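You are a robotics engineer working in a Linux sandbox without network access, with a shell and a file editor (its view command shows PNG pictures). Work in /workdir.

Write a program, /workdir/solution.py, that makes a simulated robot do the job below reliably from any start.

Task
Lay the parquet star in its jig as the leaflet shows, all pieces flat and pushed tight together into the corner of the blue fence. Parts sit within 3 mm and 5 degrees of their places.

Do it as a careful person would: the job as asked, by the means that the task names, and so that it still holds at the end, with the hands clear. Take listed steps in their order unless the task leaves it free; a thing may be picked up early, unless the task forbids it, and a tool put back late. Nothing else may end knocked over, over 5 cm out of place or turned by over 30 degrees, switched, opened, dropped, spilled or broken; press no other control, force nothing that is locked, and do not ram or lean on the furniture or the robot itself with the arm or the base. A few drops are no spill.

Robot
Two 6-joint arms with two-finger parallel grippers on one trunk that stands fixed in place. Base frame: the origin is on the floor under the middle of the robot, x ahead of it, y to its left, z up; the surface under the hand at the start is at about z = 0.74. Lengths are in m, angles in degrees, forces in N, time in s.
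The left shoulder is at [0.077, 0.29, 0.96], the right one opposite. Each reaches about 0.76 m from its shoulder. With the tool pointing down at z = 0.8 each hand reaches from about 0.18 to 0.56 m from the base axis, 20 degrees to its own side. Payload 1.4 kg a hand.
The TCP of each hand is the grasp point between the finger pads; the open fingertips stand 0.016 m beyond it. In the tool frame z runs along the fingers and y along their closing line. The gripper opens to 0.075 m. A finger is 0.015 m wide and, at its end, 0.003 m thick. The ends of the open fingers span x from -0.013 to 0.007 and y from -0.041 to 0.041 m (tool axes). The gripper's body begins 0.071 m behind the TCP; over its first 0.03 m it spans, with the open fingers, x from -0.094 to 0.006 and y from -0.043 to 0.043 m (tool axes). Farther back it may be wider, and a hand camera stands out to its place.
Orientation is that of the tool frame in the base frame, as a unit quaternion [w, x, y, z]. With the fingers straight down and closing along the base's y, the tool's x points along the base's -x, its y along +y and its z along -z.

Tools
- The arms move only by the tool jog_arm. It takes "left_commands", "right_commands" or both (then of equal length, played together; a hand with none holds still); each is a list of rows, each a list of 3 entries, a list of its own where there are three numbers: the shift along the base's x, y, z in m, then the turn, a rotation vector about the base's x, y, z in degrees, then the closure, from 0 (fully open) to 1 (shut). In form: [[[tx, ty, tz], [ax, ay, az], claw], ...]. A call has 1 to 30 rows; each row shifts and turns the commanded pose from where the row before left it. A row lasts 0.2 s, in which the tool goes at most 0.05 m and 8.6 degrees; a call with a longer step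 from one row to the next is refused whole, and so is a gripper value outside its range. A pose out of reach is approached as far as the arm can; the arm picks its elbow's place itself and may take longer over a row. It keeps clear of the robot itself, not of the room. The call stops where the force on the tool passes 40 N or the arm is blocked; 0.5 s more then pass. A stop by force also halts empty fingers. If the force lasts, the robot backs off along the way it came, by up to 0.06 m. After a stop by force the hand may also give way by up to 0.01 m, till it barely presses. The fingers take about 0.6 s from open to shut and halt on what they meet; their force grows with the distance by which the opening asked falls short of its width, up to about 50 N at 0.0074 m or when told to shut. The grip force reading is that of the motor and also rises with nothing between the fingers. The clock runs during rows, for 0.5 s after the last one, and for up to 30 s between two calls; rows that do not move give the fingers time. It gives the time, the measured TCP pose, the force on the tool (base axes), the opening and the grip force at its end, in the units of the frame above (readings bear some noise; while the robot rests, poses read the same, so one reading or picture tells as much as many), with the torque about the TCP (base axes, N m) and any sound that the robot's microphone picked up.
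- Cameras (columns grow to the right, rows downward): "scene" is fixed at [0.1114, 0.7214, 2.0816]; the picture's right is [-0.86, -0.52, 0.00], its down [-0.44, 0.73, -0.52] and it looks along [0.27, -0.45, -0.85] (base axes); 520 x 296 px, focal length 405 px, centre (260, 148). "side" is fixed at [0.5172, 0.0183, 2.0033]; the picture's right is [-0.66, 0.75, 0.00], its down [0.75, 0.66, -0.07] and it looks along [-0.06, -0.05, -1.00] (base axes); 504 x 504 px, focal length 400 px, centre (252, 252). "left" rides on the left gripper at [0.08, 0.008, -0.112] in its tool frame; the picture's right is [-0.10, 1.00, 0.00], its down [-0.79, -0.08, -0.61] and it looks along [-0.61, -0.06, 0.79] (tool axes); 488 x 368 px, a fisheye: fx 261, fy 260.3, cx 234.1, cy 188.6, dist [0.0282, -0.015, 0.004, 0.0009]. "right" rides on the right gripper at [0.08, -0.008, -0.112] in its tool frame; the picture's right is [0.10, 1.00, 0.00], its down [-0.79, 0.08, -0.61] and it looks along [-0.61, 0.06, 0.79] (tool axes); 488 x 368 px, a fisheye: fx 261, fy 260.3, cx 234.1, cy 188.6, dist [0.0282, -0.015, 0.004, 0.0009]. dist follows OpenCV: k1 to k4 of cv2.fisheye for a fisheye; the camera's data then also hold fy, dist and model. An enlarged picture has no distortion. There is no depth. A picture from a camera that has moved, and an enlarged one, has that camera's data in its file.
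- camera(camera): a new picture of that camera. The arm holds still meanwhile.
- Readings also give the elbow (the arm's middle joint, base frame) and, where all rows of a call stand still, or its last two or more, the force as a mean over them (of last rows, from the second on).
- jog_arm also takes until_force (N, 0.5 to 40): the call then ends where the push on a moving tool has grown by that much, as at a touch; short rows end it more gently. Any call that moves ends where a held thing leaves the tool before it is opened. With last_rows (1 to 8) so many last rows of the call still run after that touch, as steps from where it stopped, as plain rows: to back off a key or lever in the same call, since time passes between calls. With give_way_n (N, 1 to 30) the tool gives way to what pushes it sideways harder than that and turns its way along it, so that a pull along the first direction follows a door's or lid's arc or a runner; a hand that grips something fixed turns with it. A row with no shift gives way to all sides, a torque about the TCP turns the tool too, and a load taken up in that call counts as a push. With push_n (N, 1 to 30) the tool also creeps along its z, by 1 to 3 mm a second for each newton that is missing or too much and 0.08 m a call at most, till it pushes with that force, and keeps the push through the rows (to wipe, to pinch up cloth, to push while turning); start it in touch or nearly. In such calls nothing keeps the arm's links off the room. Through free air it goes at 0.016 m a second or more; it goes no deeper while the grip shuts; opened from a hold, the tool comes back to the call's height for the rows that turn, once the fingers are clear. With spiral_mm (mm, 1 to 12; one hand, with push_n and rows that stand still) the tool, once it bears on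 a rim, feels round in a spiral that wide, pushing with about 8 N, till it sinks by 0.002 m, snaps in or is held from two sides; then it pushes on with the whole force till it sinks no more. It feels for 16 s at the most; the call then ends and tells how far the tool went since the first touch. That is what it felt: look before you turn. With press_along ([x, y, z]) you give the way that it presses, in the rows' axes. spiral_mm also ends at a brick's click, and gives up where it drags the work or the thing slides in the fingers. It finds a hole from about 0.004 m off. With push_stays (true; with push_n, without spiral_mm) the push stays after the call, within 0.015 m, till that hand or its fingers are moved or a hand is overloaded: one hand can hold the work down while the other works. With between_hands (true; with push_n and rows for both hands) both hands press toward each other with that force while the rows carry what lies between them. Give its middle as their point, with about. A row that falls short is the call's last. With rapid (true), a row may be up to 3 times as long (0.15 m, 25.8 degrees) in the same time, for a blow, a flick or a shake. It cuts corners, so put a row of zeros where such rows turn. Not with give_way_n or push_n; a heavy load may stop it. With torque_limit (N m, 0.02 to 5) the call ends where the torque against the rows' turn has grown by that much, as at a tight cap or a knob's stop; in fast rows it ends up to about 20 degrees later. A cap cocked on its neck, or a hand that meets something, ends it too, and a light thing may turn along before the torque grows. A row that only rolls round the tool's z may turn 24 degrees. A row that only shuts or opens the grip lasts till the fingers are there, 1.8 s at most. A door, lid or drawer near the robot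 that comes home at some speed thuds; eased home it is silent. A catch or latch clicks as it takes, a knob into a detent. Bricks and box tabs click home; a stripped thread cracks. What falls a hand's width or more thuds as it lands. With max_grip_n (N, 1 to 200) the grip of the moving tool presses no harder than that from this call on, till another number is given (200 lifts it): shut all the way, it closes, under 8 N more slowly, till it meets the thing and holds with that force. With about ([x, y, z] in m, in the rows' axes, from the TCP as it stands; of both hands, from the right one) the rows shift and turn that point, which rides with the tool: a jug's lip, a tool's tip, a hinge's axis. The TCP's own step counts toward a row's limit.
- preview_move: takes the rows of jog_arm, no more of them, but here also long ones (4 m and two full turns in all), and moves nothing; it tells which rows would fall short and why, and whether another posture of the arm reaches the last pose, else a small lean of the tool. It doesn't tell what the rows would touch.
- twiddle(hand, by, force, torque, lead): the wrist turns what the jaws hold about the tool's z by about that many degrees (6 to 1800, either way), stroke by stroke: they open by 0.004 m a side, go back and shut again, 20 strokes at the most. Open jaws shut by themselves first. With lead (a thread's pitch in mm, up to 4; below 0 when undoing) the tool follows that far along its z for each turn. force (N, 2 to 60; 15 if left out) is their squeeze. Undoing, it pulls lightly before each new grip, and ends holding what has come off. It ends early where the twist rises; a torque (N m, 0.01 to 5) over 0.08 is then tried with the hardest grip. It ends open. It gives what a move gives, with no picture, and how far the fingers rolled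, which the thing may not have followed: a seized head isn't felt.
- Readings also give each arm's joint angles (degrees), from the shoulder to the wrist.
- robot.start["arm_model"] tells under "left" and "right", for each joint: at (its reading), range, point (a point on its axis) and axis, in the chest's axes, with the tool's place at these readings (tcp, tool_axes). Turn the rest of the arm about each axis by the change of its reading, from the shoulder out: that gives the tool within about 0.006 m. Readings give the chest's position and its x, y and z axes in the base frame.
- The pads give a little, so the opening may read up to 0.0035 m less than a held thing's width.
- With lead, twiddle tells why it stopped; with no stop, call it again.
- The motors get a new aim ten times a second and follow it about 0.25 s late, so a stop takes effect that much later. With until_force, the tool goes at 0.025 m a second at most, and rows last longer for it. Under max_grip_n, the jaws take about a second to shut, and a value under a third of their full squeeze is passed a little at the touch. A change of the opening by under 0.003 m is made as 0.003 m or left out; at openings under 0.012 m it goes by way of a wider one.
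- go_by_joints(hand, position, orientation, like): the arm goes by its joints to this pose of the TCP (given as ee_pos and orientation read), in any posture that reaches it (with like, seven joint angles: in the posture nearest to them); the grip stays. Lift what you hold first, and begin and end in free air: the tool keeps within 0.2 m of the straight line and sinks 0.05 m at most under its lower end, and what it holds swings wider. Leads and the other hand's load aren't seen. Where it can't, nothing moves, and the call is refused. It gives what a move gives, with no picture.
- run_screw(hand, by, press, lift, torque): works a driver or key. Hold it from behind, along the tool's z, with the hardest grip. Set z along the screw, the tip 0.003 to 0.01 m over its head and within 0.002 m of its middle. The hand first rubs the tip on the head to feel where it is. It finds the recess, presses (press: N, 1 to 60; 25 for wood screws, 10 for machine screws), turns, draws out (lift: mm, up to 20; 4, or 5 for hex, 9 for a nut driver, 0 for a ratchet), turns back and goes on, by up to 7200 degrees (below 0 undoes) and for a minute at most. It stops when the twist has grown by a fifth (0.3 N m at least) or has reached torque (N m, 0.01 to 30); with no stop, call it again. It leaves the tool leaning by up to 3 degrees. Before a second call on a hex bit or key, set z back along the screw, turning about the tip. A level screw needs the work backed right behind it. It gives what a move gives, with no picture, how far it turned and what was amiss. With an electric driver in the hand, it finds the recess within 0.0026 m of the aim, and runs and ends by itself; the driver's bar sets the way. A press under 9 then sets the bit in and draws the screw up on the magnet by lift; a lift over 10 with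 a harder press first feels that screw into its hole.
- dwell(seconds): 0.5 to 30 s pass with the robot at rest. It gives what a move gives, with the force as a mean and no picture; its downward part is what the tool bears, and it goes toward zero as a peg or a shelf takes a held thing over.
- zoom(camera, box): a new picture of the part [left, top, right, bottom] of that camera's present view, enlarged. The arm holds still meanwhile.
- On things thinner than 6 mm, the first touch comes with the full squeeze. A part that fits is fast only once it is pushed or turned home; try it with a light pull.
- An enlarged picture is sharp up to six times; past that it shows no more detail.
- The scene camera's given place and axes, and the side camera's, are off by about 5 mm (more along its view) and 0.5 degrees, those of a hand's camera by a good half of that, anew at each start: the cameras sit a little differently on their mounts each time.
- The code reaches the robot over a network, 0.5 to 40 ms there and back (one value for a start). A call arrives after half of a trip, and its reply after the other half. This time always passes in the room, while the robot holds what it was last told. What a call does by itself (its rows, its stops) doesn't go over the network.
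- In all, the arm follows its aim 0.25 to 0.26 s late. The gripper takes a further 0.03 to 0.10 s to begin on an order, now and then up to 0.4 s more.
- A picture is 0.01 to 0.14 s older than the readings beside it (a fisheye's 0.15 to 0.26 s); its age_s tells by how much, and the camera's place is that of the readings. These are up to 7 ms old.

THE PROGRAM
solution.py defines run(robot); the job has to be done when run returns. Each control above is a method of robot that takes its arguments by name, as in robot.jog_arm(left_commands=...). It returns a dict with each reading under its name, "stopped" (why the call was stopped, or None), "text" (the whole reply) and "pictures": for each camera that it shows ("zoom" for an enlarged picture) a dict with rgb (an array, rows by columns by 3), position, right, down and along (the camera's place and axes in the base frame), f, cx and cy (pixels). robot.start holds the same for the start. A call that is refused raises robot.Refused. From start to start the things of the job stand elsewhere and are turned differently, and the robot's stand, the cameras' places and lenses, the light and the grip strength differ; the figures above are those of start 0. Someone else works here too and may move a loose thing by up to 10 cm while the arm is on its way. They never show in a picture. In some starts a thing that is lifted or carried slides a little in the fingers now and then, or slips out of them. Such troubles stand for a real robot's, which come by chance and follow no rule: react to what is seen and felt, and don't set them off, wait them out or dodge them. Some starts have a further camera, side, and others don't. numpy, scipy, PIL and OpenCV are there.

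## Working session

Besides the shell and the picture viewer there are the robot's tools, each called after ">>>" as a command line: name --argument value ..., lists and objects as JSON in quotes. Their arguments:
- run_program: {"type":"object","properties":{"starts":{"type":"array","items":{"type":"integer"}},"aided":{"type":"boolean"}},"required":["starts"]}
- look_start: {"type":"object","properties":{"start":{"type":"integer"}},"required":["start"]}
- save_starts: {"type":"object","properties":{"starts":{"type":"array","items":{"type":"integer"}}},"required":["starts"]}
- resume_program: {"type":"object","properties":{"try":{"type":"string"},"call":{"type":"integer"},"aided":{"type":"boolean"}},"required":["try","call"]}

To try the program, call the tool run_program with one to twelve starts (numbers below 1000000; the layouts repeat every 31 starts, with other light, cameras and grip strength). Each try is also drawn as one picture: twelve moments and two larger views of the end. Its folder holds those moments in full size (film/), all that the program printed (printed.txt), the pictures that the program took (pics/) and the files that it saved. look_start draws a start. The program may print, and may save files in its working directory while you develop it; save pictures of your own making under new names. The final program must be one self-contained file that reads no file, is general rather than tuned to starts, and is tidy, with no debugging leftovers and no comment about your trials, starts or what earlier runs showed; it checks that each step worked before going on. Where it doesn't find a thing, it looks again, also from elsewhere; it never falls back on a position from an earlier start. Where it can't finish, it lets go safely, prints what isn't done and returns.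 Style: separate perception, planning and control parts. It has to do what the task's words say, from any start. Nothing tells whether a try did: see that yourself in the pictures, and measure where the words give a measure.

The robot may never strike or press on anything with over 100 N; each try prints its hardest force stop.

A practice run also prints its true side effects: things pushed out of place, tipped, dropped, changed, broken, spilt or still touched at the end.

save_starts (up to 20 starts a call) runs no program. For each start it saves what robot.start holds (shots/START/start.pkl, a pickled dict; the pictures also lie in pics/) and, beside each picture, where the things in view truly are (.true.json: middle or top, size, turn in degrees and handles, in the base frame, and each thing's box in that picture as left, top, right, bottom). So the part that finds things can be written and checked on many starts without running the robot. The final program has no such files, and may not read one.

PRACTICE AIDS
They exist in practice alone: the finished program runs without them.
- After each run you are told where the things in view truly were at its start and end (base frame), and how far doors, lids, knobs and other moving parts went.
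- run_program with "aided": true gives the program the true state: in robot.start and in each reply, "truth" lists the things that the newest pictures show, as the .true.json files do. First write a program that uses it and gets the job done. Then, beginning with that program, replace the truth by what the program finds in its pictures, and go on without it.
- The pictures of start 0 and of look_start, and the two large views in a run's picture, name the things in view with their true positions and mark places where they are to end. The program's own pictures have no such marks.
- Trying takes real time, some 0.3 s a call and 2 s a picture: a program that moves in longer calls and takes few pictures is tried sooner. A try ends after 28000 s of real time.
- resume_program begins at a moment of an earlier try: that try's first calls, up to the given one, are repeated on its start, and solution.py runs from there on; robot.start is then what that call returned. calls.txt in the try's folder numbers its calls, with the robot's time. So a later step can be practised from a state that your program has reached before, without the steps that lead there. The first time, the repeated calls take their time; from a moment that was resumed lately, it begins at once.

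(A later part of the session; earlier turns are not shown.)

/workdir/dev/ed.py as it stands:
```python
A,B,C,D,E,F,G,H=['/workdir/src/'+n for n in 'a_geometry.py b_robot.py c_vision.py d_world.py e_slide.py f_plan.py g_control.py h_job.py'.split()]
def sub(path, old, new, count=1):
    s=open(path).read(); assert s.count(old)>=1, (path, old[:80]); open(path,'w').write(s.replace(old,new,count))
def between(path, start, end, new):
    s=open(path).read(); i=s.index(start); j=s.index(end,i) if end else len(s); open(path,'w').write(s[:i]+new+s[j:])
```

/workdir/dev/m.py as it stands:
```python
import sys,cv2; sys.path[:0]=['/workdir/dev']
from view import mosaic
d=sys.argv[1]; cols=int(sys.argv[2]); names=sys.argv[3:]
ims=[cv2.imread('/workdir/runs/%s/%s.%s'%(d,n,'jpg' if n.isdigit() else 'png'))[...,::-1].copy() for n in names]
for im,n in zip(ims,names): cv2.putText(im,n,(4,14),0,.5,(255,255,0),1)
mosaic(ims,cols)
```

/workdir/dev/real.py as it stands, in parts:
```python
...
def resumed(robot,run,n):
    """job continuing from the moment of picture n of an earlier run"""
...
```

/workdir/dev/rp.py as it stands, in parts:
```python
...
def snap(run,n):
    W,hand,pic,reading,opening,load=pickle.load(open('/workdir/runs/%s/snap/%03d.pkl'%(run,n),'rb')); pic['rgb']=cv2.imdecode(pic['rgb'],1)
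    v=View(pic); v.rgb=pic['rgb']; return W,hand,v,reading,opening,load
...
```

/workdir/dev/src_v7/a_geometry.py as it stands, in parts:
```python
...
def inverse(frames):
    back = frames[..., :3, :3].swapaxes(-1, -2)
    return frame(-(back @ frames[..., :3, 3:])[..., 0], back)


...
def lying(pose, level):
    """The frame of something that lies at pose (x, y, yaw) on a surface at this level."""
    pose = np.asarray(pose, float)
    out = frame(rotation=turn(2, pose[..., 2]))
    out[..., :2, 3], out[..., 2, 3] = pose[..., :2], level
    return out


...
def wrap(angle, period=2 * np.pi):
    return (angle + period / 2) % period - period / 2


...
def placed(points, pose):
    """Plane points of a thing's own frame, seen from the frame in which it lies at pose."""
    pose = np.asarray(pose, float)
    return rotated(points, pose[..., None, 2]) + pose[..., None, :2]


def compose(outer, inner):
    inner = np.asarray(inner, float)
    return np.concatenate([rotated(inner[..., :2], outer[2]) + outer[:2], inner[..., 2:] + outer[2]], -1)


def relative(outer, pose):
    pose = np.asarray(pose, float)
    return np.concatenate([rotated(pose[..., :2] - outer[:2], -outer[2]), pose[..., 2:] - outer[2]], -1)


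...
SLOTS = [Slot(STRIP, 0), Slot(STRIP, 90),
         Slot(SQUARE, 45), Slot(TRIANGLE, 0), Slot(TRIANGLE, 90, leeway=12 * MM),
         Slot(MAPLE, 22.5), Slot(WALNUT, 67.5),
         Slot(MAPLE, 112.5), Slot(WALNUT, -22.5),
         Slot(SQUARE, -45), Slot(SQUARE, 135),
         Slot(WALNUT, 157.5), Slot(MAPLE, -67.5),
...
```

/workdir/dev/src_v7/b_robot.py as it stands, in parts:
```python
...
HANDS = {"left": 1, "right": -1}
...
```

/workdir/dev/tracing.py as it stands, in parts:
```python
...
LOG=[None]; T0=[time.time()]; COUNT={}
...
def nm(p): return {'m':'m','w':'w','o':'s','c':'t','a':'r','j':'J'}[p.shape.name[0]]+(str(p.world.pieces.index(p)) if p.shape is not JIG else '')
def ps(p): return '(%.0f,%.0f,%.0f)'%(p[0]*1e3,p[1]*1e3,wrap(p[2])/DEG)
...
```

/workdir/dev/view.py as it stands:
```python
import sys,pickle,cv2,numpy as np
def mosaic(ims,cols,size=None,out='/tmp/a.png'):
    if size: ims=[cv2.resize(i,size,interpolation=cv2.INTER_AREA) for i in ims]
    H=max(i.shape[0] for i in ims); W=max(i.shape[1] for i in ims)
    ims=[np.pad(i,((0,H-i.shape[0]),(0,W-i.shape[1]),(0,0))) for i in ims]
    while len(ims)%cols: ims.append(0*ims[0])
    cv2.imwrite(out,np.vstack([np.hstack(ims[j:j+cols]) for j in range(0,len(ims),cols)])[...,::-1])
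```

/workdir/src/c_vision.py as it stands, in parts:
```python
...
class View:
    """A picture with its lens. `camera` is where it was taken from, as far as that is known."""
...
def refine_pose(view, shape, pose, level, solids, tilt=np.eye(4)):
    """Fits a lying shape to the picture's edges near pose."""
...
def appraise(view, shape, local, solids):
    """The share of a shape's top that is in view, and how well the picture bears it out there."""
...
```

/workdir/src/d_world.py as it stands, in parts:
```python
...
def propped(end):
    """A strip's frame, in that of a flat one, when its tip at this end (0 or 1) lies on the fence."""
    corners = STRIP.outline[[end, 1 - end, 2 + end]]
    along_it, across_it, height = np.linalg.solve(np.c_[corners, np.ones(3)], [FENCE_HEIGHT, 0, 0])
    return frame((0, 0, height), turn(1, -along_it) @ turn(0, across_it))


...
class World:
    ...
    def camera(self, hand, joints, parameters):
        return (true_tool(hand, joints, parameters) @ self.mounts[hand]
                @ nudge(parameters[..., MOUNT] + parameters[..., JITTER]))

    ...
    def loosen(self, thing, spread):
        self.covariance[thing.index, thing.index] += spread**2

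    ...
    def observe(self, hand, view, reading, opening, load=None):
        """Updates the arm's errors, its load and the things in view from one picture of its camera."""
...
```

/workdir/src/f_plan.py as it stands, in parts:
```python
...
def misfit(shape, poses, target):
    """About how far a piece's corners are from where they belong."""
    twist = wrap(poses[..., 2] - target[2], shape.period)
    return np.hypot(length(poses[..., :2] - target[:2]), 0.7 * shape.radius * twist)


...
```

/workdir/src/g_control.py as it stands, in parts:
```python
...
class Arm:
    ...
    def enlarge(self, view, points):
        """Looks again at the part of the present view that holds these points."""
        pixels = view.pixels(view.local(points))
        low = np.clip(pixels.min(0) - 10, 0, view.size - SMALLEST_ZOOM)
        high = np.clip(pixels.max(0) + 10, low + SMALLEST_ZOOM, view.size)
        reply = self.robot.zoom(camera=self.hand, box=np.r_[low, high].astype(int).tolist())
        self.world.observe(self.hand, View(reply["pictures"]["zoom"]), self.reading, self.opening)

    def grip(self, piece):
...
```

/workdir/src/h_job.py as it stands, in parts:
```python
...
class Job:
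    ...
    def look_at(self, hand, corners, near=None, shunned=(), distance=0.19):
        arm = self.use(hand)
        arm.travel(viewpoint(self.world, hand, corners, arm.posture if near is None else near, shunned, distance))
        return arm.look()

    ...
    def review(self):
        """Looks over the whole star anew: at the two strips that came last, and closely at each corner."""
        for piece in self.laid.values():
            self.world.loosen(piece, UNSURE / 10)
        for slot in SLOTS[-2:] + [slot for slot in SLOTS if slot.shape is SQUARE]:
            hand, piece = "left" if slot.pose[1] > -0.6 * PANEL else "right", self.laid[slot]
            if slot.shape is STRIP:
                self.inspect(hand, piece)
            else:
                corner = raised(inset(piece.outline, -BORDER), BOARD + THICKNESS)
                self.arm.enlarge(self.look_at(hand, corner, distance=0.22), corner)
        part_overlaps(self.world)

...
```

```bash
cd /workdir/dev; cat > u9.py <<'EOF'
from rp import *
import glob
def scores(W,view,strip):
    solids = W.solids(view, but=strip)
    poses = compose(strip.pose, np.outer((-6 * MM, 0, 6 * MM), (1, 0, 0)))
    def score(tilt):
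        fits = lying([refine_pose(view, STRIP, pose, BOARD, solids, tilt) for pose in poses], BOARD) @ tilt
        return max(appraise(view, STRIP, inverse(view.camera) @ fit, solids)[1] for fit in fits)
    return np.array([score(np.eye(4)),score(propped(0)),score(propped(1))])
if __name__=='__main__':
  for run in sys.argv[1:]:
    ns=sorted(int(f[-7:-4]) for f in glob.glob('/workdir/runs/%s/snap/*.pkl'%run))
    for n in ns[-34:]:
        W,hand,v,reading,opening,ld=snap(run,n)
        if ld: continue
        W.observe(hand,v,reading,opening,ld)
        for p in W.pieces:
            r=relative(W.jig.pose,p.pose)
            if p.shape is STRIP and p.present and p.level==BOARD and p.seen_at==W.pictures and r[0]<-.2 and W.appraise(v,p)[0]>.3:
                o=scores(W,v,p); eye=relative(W.jig.pose,np.r_[v.camera[:2,3],0])
                print(run,n,nm(p),ps(r),'share %.2f sc %.2f'%(W.appraise(v,p)[0],p.score),'%.2f %+.2f %+.2f'%(o[0],o[1]-o[0],o[2]-o[0]),'fence %.1f'%(placed(p.shape.outline,r).max()*1e3),'eye',eye[:2]*1e3,'%.0f'%((v.camera[2,3]-BOARD)*1e3),flush=True)
EOF
python u9.py 058_start172; sed -n '/^def put_down_choices/,/^def resting/p' ../src/f_plan.py; sed -n '/^def plan_carry/,/^def holding/p' ../src/f_plan.py
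```

```text
058_start172 1 r13 (-246,-122,-91) share 1.00 sc 0.49 0.48 +0.34 +0.29 fence -0.0 eye [-281.11 -113.86] 210
058_start172 2 r13 (-244,-116,-91) share 1.00 sc 0.62 0.63 +0.27 +0.26 fence 5.7 eye [-326.15 -110.48] 268
058_start172 3 r13 (-229,-117,-90) share 1.00 sc 0.73 0.73 -0.01 +0.14 fence 4.5 eye [-283.07  -93.78] 227
058_start172 4 r13 (-229,-117,-90) share 1.00 sc 0.63 0.77 -0.19 +0.03 fence 4.4 eye [-318.92  -75.35] 164
058_start172 5 r13 (-232,-118,-89) share 1.00 sc 0.69 0.71 +0.20 +0.08 fence 3.4 eye [-154.54 -326.59] 209
058_start172 6 r13 (-233,-120,-89) share 1.00 sc 0.68 0.67 +0.07 +0.04 fence 1.7 eye [-251.66 -114.65] 211
058_start172 11 r13 (-232,-118,-89) share 1.00 sc 0.60 0.68 +0.06 -0.00 fence 2.7 eye [-265.29  -43.01] 269
058_start172 13 r13 (-229,-118,-90) share 1.00 sc 0.80 0.80 +0.09 +0.03 fence 3.9 eye [-309.68 -188.15] 250
058_start172 15 r13 (-233,-118,-89) share 1.00 sc 0.73 0.74 +0.17 +0.04 fence 2.6 eye [-148.11 -308.61] 179
058_start172 16 r13 (-228,-118,-90) share 1.00 sc 0.70 0.69 -0.04 +0.17 fence 3.9 eye [-293.09 -111.03] 194
058_start172 17 r13 (-228,-117,-90) share 1.00 sc 0.82 0.88 +0.05 +0.01 fence 4.1 eye [-348.01  -96.  ] 247
058_start172 20 r13 (-232,-121,-89) share 1.00 sc 0.66 0.72 +0.14 -0.00 fence 0.1 eye [-135.5  -313.27] 180
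058_start172 21 r13 (-228,-118,-90) share 1.00 sc 0.72 0.71 +0.16 +0.12 fence 3.9 eye [-294.69 -111.52] 195
058_start172 22 r13 (-228,-117,-90) share 1.00 sc 0.80 0.87 -0.01 -0.00 fence 4.3 eye [-347.22  -95.79] 247
058_start172 23 r13 (-232,-118,-89) share 1.00 sc 0.66 0.70 +0.20 +0.05 fence 3.3 eye [-146.27 -308.24] 180
058_start172 24 r13 (-232,-119,-89) share 1.00 sc 0.68 0.67 +0.12 +0.07 fence 2.1 eye [-249.03 -115.08] 211
058_start172 25 r13 (-228,-117,-91) share 1.00 sc 0.74 0.77 +0.08 -0.31 fence 4.7 eye [-328.03 -143.72] 211
058_start172 30 r13 (-230,-117,-89) share 1.00 sc 0.68 0.68 +0.04 -0.00 fence 4.6 eye [-263.96  -43.48] 267
058_start172 34 r13 (-228,-121,-90) share 1.00 sc 0.73 0.72 -0.18 -0.27 fence 0.8 eye [-312.08 -115.87] 181
def put_down_choices(room, shape, target):
    """For each (hand, grip, tilt) the best pose from which the piece can slide to target, and its cost."""
    jig = room.world.jig.pose
    offsets = -np.array([(u, v, 0) for u, v in itertools.product(PUT_DOWN_OFFSETS, repeat=2)])
    way = compose(jig, target + np.linspace(1, 0, 10)[:, None, None] * offsets)
    gaps = room.piece_gap(shape, way, BOARD)
    on_board = outside(way[0, :, :2], room.board) < -BOARD_MARGIN
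    usable = on_board & (gaps[0] > 2 * MM) & (gaps.min(0) > min(gaps[-1, 0], 0) - MM)
    if not usable.any():
        return None, np.full((len(HANDS), len(GRIPS[shape]), len(TILTS)), np.inf)
    costs = length(offsets) / (14 * MM) + 3 * np.exp(-np.maximum(gaps[0], 0) / (2.5 * MM))
    costs = costs[usable, None, None, None] + grip_costs(room, shape, way[0, usable], BOARD, RELEASE)
    return (target + offsets[usable])[costs.argmin(0)], costs.min(0)


def resting_places(room, shape, rng, count=160):
def plan_carry(world, piece, target, rng, hands, clearance):
    """The cheapest way to bring a piece near its target, if need be by way of a resting place.

    With no target, the piece is only taken off the board.
    """
    room, shape = Room(world, but=piece), piece.shape
    poses = alike(shape, piece.pose)[:, 0]
    handling = GRIPS[shape][:, 3, None] + TILT_COSTS
    picks = grip_costs(room, shape, poses, piece.level, 3 * MM, clearance) + handling
    picks[:, [hand not in hands for hand in HANDS]] = np.inf
    if np.isinf(picks).all():
        return None
    options = []
    if target is not None:
        goals, puts = put_down_choices(room, shape, target)
        if goals is None:
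            return None
        costs = picks + puts
        choice = np.unravel_index(costs.argmin(), costs.shape)
        options.append((costs[choice], choice, goals[choice[1:]], True))
    if target is None or options[0][0] > (puts + handling).min() + SECOND_CARRY:
        for level, places in resting_places(room, shape, rng):
            if not len(places) or (target is None and level == BOARD):
                continue
            places = alike(shape, places)
            there = grip_costs(room, shape, places.reshape(-1, 3), level, 6 * MM)
            there = there.reshape(places.shape[:2] + picks.shape[1:])
            onward = 0 if target is None else (there + handling + puts).min((0, 2, 3, 4))
            onward = onward + SECOND_CARRY + length(places[0, :, :2] - (0.35, 0)) / 0.3
            costs = picks[None] + (there[0] + onward[:, None, None, None])[:, None]
            place, *choice = np.unravel_index(costs.argmin(), costs.shape)
            options.append((costs.min(), choice, relative(world.jig.pose, places[0, place]), False))
    options = [option for option in options if np.isfinite(option[0])]
    if not options:
        return None
    cost, (turned, hand, grip, tilt), goal, final = min(options, key=lambda option: option[0])
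    at = grip_postures(shape, poses, piece.level)[turned, grip, tilt]
    margin = 3 * MM + np.clip(room.finger_gap(at[None], GRIP_WIDTH[shape] + 6 * MM)[0] / 2 - MM, 0, 6 * MM)
    goal = goal - (0, 0, turned * shape.period)
    return Carry(list(HANDS)[hand], piece, at, min(GRIP_WIDTH[shape] + 2 * margin, MAX_OPENING), goal, final, cost)


def holding(load, pose, level):
```

```bash
cd /workdir/dev; ls ../runs/058_start172/pics | grep zoom.png; python m.py 058_start172 3 1 2 3 4 16 17
```

```text
744_zoom.png
751_zoom.png
756_zoom.png
761_zoom.png
808_zoom.png
814_zoom.png
819_zoom.png
825_zoom.png
```

View /tmp/a.png

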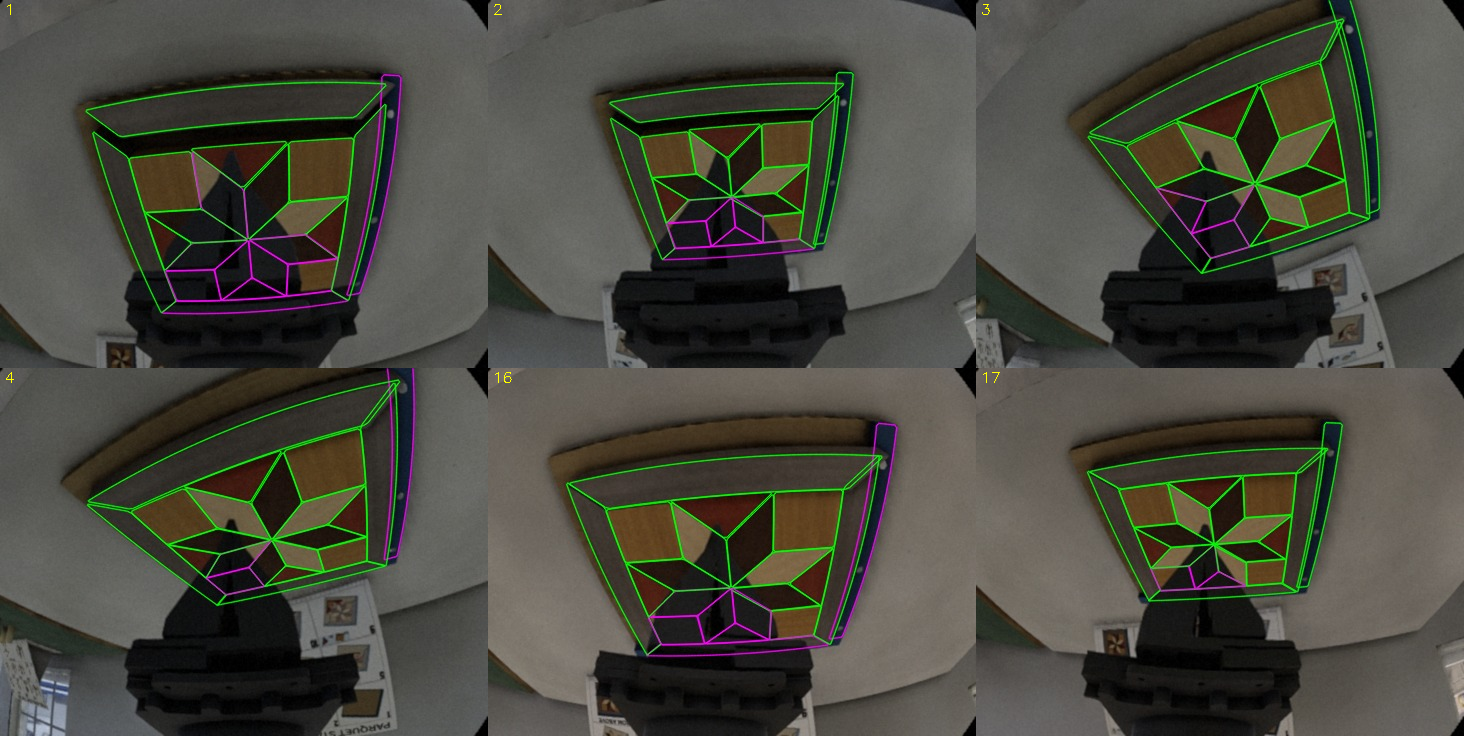

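```bash
cd /workdir/runs/058_start172/pics; python -c "
import cv2,numpy as np
I=[cv2.imread(n+'_zoom.png') for n in '744 751 756 761'.split()]
print([i.shape for i in I])
cv2.imwrite('/tmp/b.png',np.vstack([np.hstack(I[:2]),np.hstack(I[2:])]))"
```

```text
[(488, 488, 3), (488, 488, 3), (488, 488, 3), (488, 488, 3)]
```

View /tmp/b.png

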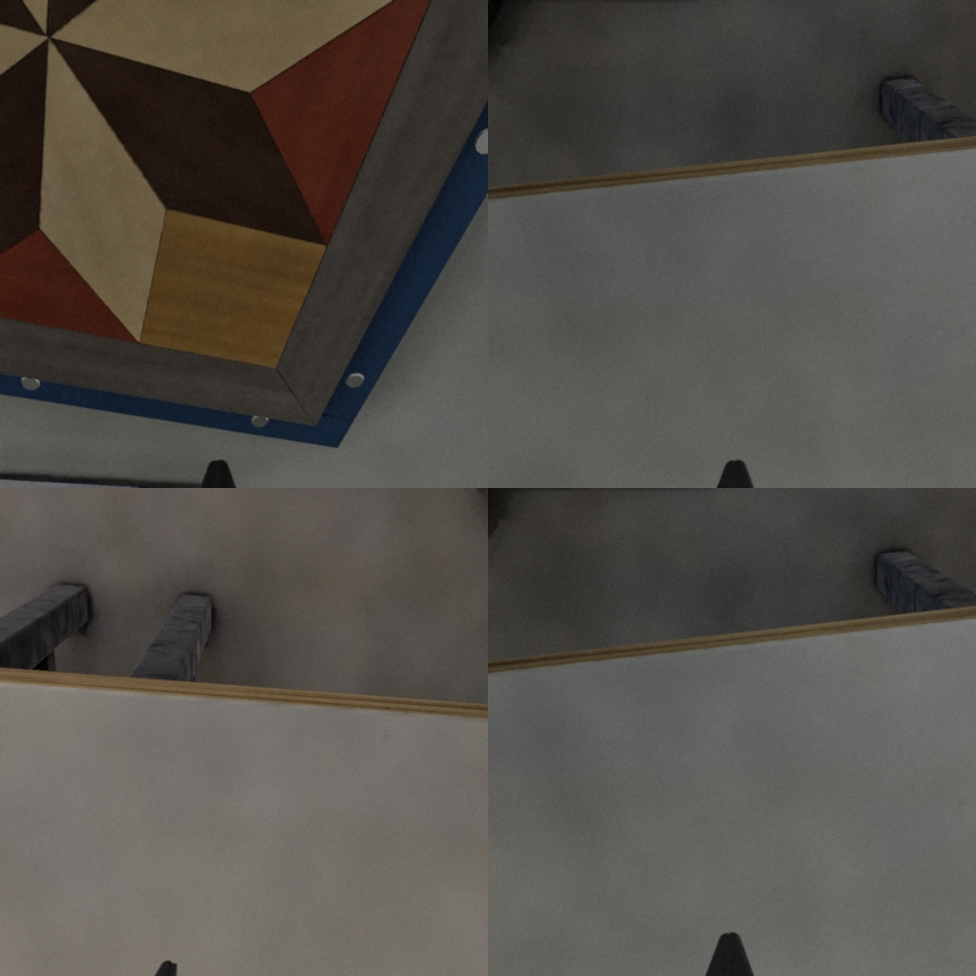

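```bash
cd /workdir/dev; cat > p3.py <<'EOF'
from ed import *
sub(H,'''                self.arm.enlarge(self.look_at(hand, corner, distance=0.22), corner)
''','''                view = self.look_at(hand, corner, distance=0.22)
                self.arm.enlarge(view, corner)
''')
sub(G,'''        self.world.observe(self.hand, View(reply["pictures"]["zoom"]), self.reading, self.opening)
''','''        enlarged = View(reply["pictures"]["zoom"])
        self.world.observe(self.hand, enlarged, self.reading, self.opening)
        return enlarged
''')
EOF
python p3.py; cd ..; cat > solution.py <<'EOF'
import sys; sys.path[:0]=['/workdir/dev','/workdir/src']
import real,os
from real import *
def run(robot):
    os.makedirs('snap',exist_ok=True); LOG[0]=open('log.txt','w')
    st=os.getcwd().split('_')[-1]; run='055_'+st; n={'start172':158,'start175':150}[st]
    job=resumed(robot,run,n)(robot); W=job.world
    for slot in SLOTS[-2:]:
      for hand in HANDS:
        p=job.laid[slot]; tried=[]
        for k in range(2):
            v=job.look_at(hand,p.top,shunned=tried); tried.append(job.arm.posture); job.arm.enlarge(v,p.top)
    job.review()
EOF
```

```text
(no output)
```

>>> resume_program --try "055_start172" --call 699

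```text
start 172: the program ran to its end; ended at 2156 s after 60 calls; force stops 0; side effects: none; picture: runs/059_start172/film.png
truly, at the start (base frame, m): maple diamond middle [0.278, 0.115, 0.749], turned -72.0 degrees; walnut diamond middle [0.483, -0.143, 0.749], turned 63.0 degrees; maple diamond middle [0.309, 0.313, 0.749], turned -173.0 degrees; walnut diamond middle [0.381, -0.183, 0.749], turned -92.0 degrees; maple diamond middle [0.298, -0.185, 0.749], turned 114.0 degrees; walnut diamond middle [0.314, 0.534, 0.749], turned 57.0 degrees; maple diamond middle [0.35, -0.289, 0.749], turned 171.0 degrees; walnut diamond middle [0.389, 0.389, 0.749], turned -16.0 degrees; oak square middle [0.429, 0.245, 0.749], turned -91.0 degrees; cherry triangle middle [0.429, 0.463, 0.749], turned -179.0 degrees; ash border strip middle [0.565, 0.355, 0.749], turned -90.0 degrees; oak square middle [0.285, -0.052, 0.749], turned -127.0 degrees; cherry triangle middle [0.603, -0.461, 0.749], turned 29.0 degrees; ash border strip middle [0.565, -0.255, 0.749], turned -90.0 degrees; oak square middle [0.503, 0.346, 0.749], turned -104.0 degrees; cherry triangle middle [0.49, 0.545, 0.749], turned -91.0 degrees
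truly, at the end (base frame, m): maple diamond middle [0.425, 0.032, 0.761], turned -158.0 degrees; walnut diamond middle [0.425, 0.071, 0.761], turned -22.0 degrees; maple diamond middle [0.452, 0.098, 0.761], turned 113.0 degrees; walnut diamond middle [0.452, 0.005, 0.761], turned -113.0 degrees; maple diamond middle [0.518, 0.071, 0.761], turned -158.0 degrees; walnut diamond middle [0.491, 0.098, 0.761], turned -112.0 degrees; maple diamond middle [0.491, 0.005, 0.761], turned -68.0 degrees; walnut diamond middle [0.518, 0.032, 0.761], turned -23.0 degrees; oak square middle [0.405, -0.014, 0.761], turned 179.0 degrees; cherry triangle middle [0.471, 0.125, 0.761], turned -180.0 degrees; ash border strip middle [0.578, 0.051, 0.761], turned 90.0 degrees; oak square middle [0.405, 0.117, 0.761], turned -180.0 degrees; cherry triangle middle [0.396, 0.051, 0.761], turned -91.0 degrees; ash border strip middle [0.471, 0.158, 0.761], turned 180.0 degrees; oak square middle [0.537, 0.117, 0.761], turned -90.0 degrees; cherry triangle middle [0.545, 0.051, 0.761], turned 90.0 degrees
```

>>> resume_program --try "055_start175" --call 722

```text
start 175: the program ran to its end; ended at 2182 s after 58 calls; force stops 0; side effects: none; picture: runs/060_start175/film.png
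truly, at the start (base frame, m): maple diamond middle [0.302, 0.331, 0.749], turned -120.0 degrees; walnut diamond middle [0.388, -0.125, 0.749], turned -76.0 degrees; maple diamond middle [0.382, 0.35, 0.749], turned -89.0 degrees; walnut diamond middle [0.303, 0.02, 0.749], turned 65.0 degrees; maple diamond middle [0.269, -0.241, 0.749], turned -119.0 degrees; walnut diamond middle [0.345, 0.474, 0.749], turned 179.0 degrees; maple diamond middle [0.38, -0.218, 0.749], turned 3.0 degrees; walnut diamond middle [0.574, 0.607, 0.749], turned 6.0 degrees; oak square middle [0.477, 0.305, 0.749], turned -92.0 degrees; cherry triangle middle [0.419, 0.598, 0.749], turned -151.0 degrees; ash border strip middle [0.564, 0.419, 0.749], turned -95.0 degrees; oak square middle [0.487, -0.107, 0.749], turned -81.0 degrees; cherry triangle middle [0.474, -0.291, 0.749], turned -163.0 degrees; ash border strip middle [0.563, -0.27, 0.749], turned -89.0 degrees; oak square middle [0.492, 0.393, 0.749], turned -82.0 degrees; cherry triangle middle [0.755, 0.471, 0.749], turned -168.0 degrees
truly, at the end (base frame, m): maple diamond middle [0.452, 0.148, 0.761], turned 113.0 degrees; walnut diamond middle [0.424, 0.121, 0.761], turned -22.0 degrees; maple diamond middle [0.518, 0.121, 0.761], turned 22.0 degrees; walnut diamond middle [0.452, 0.055, 0.761], turned 67.0 degrees; maple diamond middle [0.425, 0.082, 0.761], turned -158.0 degrees; walnut diamond middle [0.518, 0.082, 0.761], turned 157.0 degrees; maple diamond middle [0.491, 0.055, 0.761], turned 112.0 degrees; walnut diamond middle [0.491, 0.148, 0.761], turned -112.0 degrees; oak square middle [0.537, 0.036, 0.761], turned -90.0 degrees; cherry triangle middle [0.545, 0.101, 0.761], turned 90.0 degrees; ash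 border strip middle [0.578, 0.101, 0.761], turned 90.0 degrees; oak square middle [0.406, 0.167, 0.761], turned 0.0 degrees; cherry triangle middle [0.471, 0.175, 0.761], turned -180.0 degrees; ash border strip middle [0.471, 0.208, 0.761], turned 180.0 degrees; oak square middle [0.537, 0.167, 0.761], turned -90.0 degrees; cherry triangle middle [0.397, 0.101, 0.761], turned -90.0 degrees
```

```bash
cd /workdir/dev; cat > u10.py <<'EOF'
from u9 import *
for run in sys.argv[1:]:
    ns=sorted(int(f[-7:-4]) for f in glob.glob('/workdir/runs/%s/snap/*.pkl'%run))
    for n in ns:
        W,hand,v,reading,opening,ld=snap(run,n)
        for p in W.pieces:
            if p.shape is STRIP: W.loosen(p,UNSURE/5)
        W.observe(hand,v,reading,opening,ld); row=[]
        for k,sl in (('C',SLOTS[-2]),('D',SLOTS[-1])):
          for p in W.pieces:
            r=relative(W.jig.pose,p.pose)
            if p.shape is STRIP and p.present and misfit(STRIP,r,sl.pose)<.02 and p.seen_at==W.pictures and W.appraise(v,p)[0]>.3:
                o=scores(W,v,p); e=r-sl.pose
                row.append('%s (%.1f,%.1f,%.1f) sh %.2f sc %.2f | %.2f %+.2f %+.2f'%(k,e[0]*1e3,e[1]*1e3,wrap(e[2])/DEG,W.appraise(v,p)[0],p.score,o[0],o[1]-o[0],o[2]-o[0]))
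        print(n,hand[0],'Z' if v.fisheye is None else ' ','%4d'%v.focal[0],'   '.join(row))
EOF
python u10.py 059_start172 060_start175; grep REVIEW ../runs/059*/log.txt ../runs/060*/log.txt; python u4.py ../runs/055_start175;  python m.py 059_start172 4 10 12 14 16 22 24 26 20
```

```text
1 l    261 C (1.2,-0.2,-0.6) sh 1.00 sc 0.81 | 0.84 -0.19 -0.18
2 l Z  391 C (0.7,-0.2,-0.6) sh 1.00 sc 0.91 | 0.91 -0.35 -0.50   D (0.7,2.1,0.0) sh 0.31 sc 0.78 | 0.78 +0.02 +0.03
3 l    261 C (-1.6,0.3,-0.5) sh 1.00 sc 0.79 | 0.79 -0.15 -0.20   D (-5.1,0.7,3.3) sh 0.58 sc 0.67 | 0.70 +0.15 +0.07
4 l Z  359 C (-1.3,-0.1,-0.5) sh 1.00 sc 0.92 | 0.92 -0.42 -0.38
5 r    261 C (1.4,0.4,-0.6) sh 1.00 sc 0.87 | 0.87 -0.12 -0.16   D (-3.2,1.4,2.0) sh 1.00 sc 0.72 | 0.71 +0.17 +0.03
6 r Z  351 C (0.9,0.1,-0.6) sh 1.00 sc 0.90 | 0.90 -0.47 -0.55   D (-4.3,1.9,2.7) sh 1.00 sc 0.68 | 0.67 +0.22 +0.10
7 r    261 C (1.4,0.8,-0.5) sh 1.00 sc 0.88 | 0.88 -0.26 -0.23   D (-3.9,1.3,2.4) sh 0.77 sc 0.76 | 0.78 +0.11 -0.23
8 r Z  286 C (1.1,0.1,-0.6) sh 1.00 sc 0.90 | 0.90 -0.47 -0.41   D (-4.4,1.3,2.7) sh 0.77 sc 0.79 | 0.80 +0.13 -0.26
9 l    261 C (1.5,0.5,-0.5) sh 0.88 sc 0.91 | 0.91 -0.19 -0.12   D (-1.2,4.2,0.7) sh 1.00 sc 0.58 | 0.59 +0.19 +0.09
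10 l Z  300 C (-1.3,0.0,-0.5) sh 0.88 sc 0.96 | 0.96 -0.30 -0.23   D (-3.3,2.9,1.6) sh 1.00 sc 0.67 | 0.67 +0.06 +0.03
11 l    261 C (1.8,0.2,-0.6) sh 1.00 sc 0.83 | 0.83 -0.13 -0.09   D (0.2,4.9,0.4) sh 1.00 sc 0.76 | 0.76 +0.11 -0.04
12 l Z  357 C (-1.0,0.3,-0.7) sh 1.00 sc 0.86 | 0.86 -0.24 -0.27   D (0.6,4.7,0.3) sh 1.00 sc 0.73 | 0.73 -0.30 -0.29
13 r    261 C (-1.4,0.3,-0.6) sh 0.85 sc 0.88 | 0.91 -0.30 -0.13   D (0.7,5.4,0.4) sh 1.00 sc 0.72 | 0.73 -0.20 -0.31
14 r Z  296 C (1.3,0.2,-0.7) sh 0.81 sc 0.94 | 0.94 -0.40 -0.31   D (0.6,4.9,0.3) sh 1.00 sc 0.70 | 0.72 -0.31 -0.28
15 r    261 C (2.1,0.1,-0.6) sh 0.85 sc 0.87 | 0.87 -0.07 -0.03   D (0.7,5.9,0.3) sh 1.00 sc 0.80 | 0.80 +0.08 +0.05
16 r Z  422 C (1.2,0.3,-0.6) sh 0.85 sc 0.95 | 0.95 -0.26 -0.24   D (0.7,4.6,0.2) sh 1.00 sc 0.76 | 0.75 -0.36 -0.34
17 r    261 C (1.2,0.4,-0.7) sh 1.00 sc 0.89 | 0.89 -0.46 -0.21   D (-3.5,4.8,2.2) sh 1.00 sc 0.72 | 0.73 +0.14 -0.00
18 l    261 C (1.4,0.1,-0.4) sh 0.88 sc 0.91 | 0.91 -0.08 -0.06   D (-3.3,3.5,1.8) sh 1.00 sc 0.66 | 0.67 +0.08 +0.04
19 l    261 C (2.2,0.3,-0.9) sh 0.58 sc 0.77 | 0.83 -0.08 -0.19
20 l Z  704 
21 r    261 C (-2.3,0.1,-0.8) sh 0.58 sc 0.79 | 0.79 +0.00 +0.00
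22 r Z  748 C (-1.0,0.1,-0.8) sh 0.54 sc 0.94 | 0.94 -0.03 -0.08
23 l    261 C (2.2,0.4,-0.4) sh 1.00 sc 0.78 | 0.79 -0.39 -0.12   D (-2.1,5.8,1.7) sh 1.00 sc 0.68 | 0.68 +0.04 -0.01
24 l Z  752 D (-2.4,5.7,1.4) sh 0.54 sc 0.58 | 0.58 +0.13 +0.17
25 r    261 C (-1.6,0.3,-0.6) sh 0.58 sc 0.89 | 0.88 -0.08 -0.02   D (-0.3,4.7,0.6) sh 1.00 sc 0.71 | 0.70 +0.16 +0.04
26 r Z  619 C (-1.1,0.2,-0.7) sh 0.58 sc 0.90 | 0.90 -0.31 -0.08   D (-0.4,2.5,0.4) sh 0.50 sc 0.79 | 0.79 -0.16 -0.38
1 l    261 C (-2.8,0.6,0.1) sh 1.00 sc 0.82 | 0.82 -0.18 -0.10
2 l Z  454 C (-2.2,0.2,-0.0) sh 1.00 sc 0.92 | 0.94 -0.27 -0.28   D (-3.2,-0.6,-0.4) sh 0.31 sc 0.98 | 0.98 -0.17 -0.30
3 l    261 C (0.0,0.4,0.1) sh 1.00 sc 0.87 | 0.90 -0.22 -0.30
4 l Z  268 C (-1.3,-0.0,0.1) sh 1.00 sc 0.93 | 0.93 -0.30 -0.31
5 r    261 C (0.2,0.8,0.1) sh 1.00 sc 0.78 | 0.78 -0.10 -0.09   D (-2.5,-1.8,-0.4) sh 1.00 sc 0.85 | 0.87 -0.10 -0.05
6 r Z  437 C (-0.5,0.7,0.1) sh 1.00 sc 0.78 | 0.80 -0.41 -0.28   D (-2.8,-1.8,-0.6) sh 0.73 sc 0.94 | 0.95 -0.09 -0.20
7 r    261 C (-0.7,0.8,0.2) sh 1.00 sc 0.74 | 0.74 -0.37 -0.22   D (-2.4,1.0,-0.7) sh 1.00 sc 0.93 | 0.93 -0.23 -0.21
8 r Z  259 C (-0.5,0.8,0.1) sh 1.00 sc 0.76 | 0.78 -0.42 -0.28   D (-2.5,-1.5,-0.7) sh 1.00 sc 0.88 | 0.92 -0.37 -0.27
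9 l    261 C (0.3,0.6,0.0) sh 0.73 sc 0.93 | 0.93 -0.28 -0.16   D (-2.2,-2.3,-0.6) sh 1.00 sc 0.96 | 0.96 -0.13 -0.13
10 l Z  292 C (-2.2,0.3,-0.1) sh 0.73 sc 0.95 | 0.94 -0.17 -0.14   D (-2.5,-0.1,-0.7) sh 1.00 sc 0.98 | 0.98 -0.24 -0.24
11 l    261 C (-2.6,0.7,-0.1) sh 0.96 sc 0.88 | 0.87 -0.24 -0.09   D (-2.1,0.8,-0.6) sh 1.00 sc 0.89 | 0.89 -0.16 -0.25
12 l Z  342 C (0.2,1.0,0.0) sh 0.88 sc 0.93 | 0.94 -0.25 -0.23   D (-2.1,0.3,-0.7) sh 1.00 sc 0.90 | 0.90 -0.45 -0.35
13 r    261 C (0.2,0.8,0.1) sh 0.46 sc 0.85 | 0.85 -0.23 -0.09   D (-2.2,1.2,-0.6) sh 1.00 sc 0.86 | 0.86 -0.08 -0.20
14 r Z  344 C (-2.2,0.6,-0.1) sh 0.46 sc 0.92 | 0.92 -0.30 -0.13   D (-2.3,0.2,-0.7) sh 1.00 sc 0.86 | 0.87 -0.32 -0.32
15 r    261 C (0.5,0.8,0.0) sh 1.00 sc 0.83 | 0.83 -0.08 -0.04   D (-2.0,1.2,-0.7) sh 1.00 sc 0.88 | 0.87 -0.12 -0.14
16 r Z  476 C (-2.0,0.4,-0.1) sh 0.35 sc 0.94 | 0.95 -0.10 -0.01   D (-2.3,-1.7,-0.8) sh 1.00 sc 0.89 | 0.89 -0.35 -0.40
17 r    261 C (0.4,0.8,-0.1) sh 1.00 sc 0.77 | 0.77 -0.10 -0.09   D (-2.1,1.6,-0.6) sh 1.00 sc 0.87 | 0.88 -0.11 -0.04
18 l    261 C (0.2,0.6,-0.1) sh 0.73 sc 0.92 | 0.92 -0.26 -0.17   D (-2.1,0.7,-0.7) sh 1.00 sc 0.95 | 0.95 -0.14 -0.14
19 l    261 C (0.1,0.4,-0.0) sh 0.69 sc 0.81 | 0.81 -0.35 -0.29
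20 l Z  611 
21 r    261 C (0.7,0.5,-0.1) sh 0.65 sc 0.83 | 0.85 -0.04 -0.07   D (-2.3,-2.6,-0.4) sh 0.38 sc 0.89 | 0.93 -0.00 -0.02
22 r Z  701 C (-0.9,0.6,-0.2) sh 0.58 sc 0.86 | 0.86 -0.19 -0.43
23 l    261 C (0.3,0.7,0.0) sh 1.00 sc 0.75 | 0.80 -0.29 -0.09   D (-1.9,0.8,-0.7) sh 1.00 sc 0.86 | 0.85 -0.16 -0.16
24 l Z  739 D (-2.5,-0.2,-0.9) sh 0.54 sc 0.91 | 0.91 -0.50 -0.38
25 r    261 C (0.3,0.7,-0.0) sh 1.00 sc 0.79 | 0.79 -0.03 -0.02   D (-2.0,1.3,-0.7) sh 1.00 sc 0.91 | 0.91 -0.16 -0.11
26 r Z  743 C (-2.1,0.5,-0.0) sh 0.58 sc 0.96 | 0.96 -0.13 -0.00   D (-2.5,-0.1,-0.7) sh 0.50 sc 0.91 | 0.91 -0.39 -0.59
../runs/059_start172/log.txt:  70 REVIEW A(0.1,-1.1,0.0) C(-0.7,-1.2,-0.1) D(-2.4,-0.2,0.7)
../runs/060_start175/log.txt: 975 REVIEW C(-1.1,-0.2,-0.4) D(-2.3,-0.5,-0.6)
055_start175 D,C true [-1.84699295 -3.87198441 -0.41879899  0.22338973] est [-1.41693706 -1.18306294 -0.7        -0.7       ]
1 [[ 0.43005589  2.68892147 -0.28120101 -0.92338973]
 [ 0.43005589  2.68892147 -0.28120101 -0.92338973]
 [ 0.43005589  2.68892147 -0.28120101 -0.92338973]
 [ 0.43005589  2.68892147 -0.28120101 -0.92338973]
 [ 0.43005589  2.68892147 -0.28120101 -0.92338973]]
```

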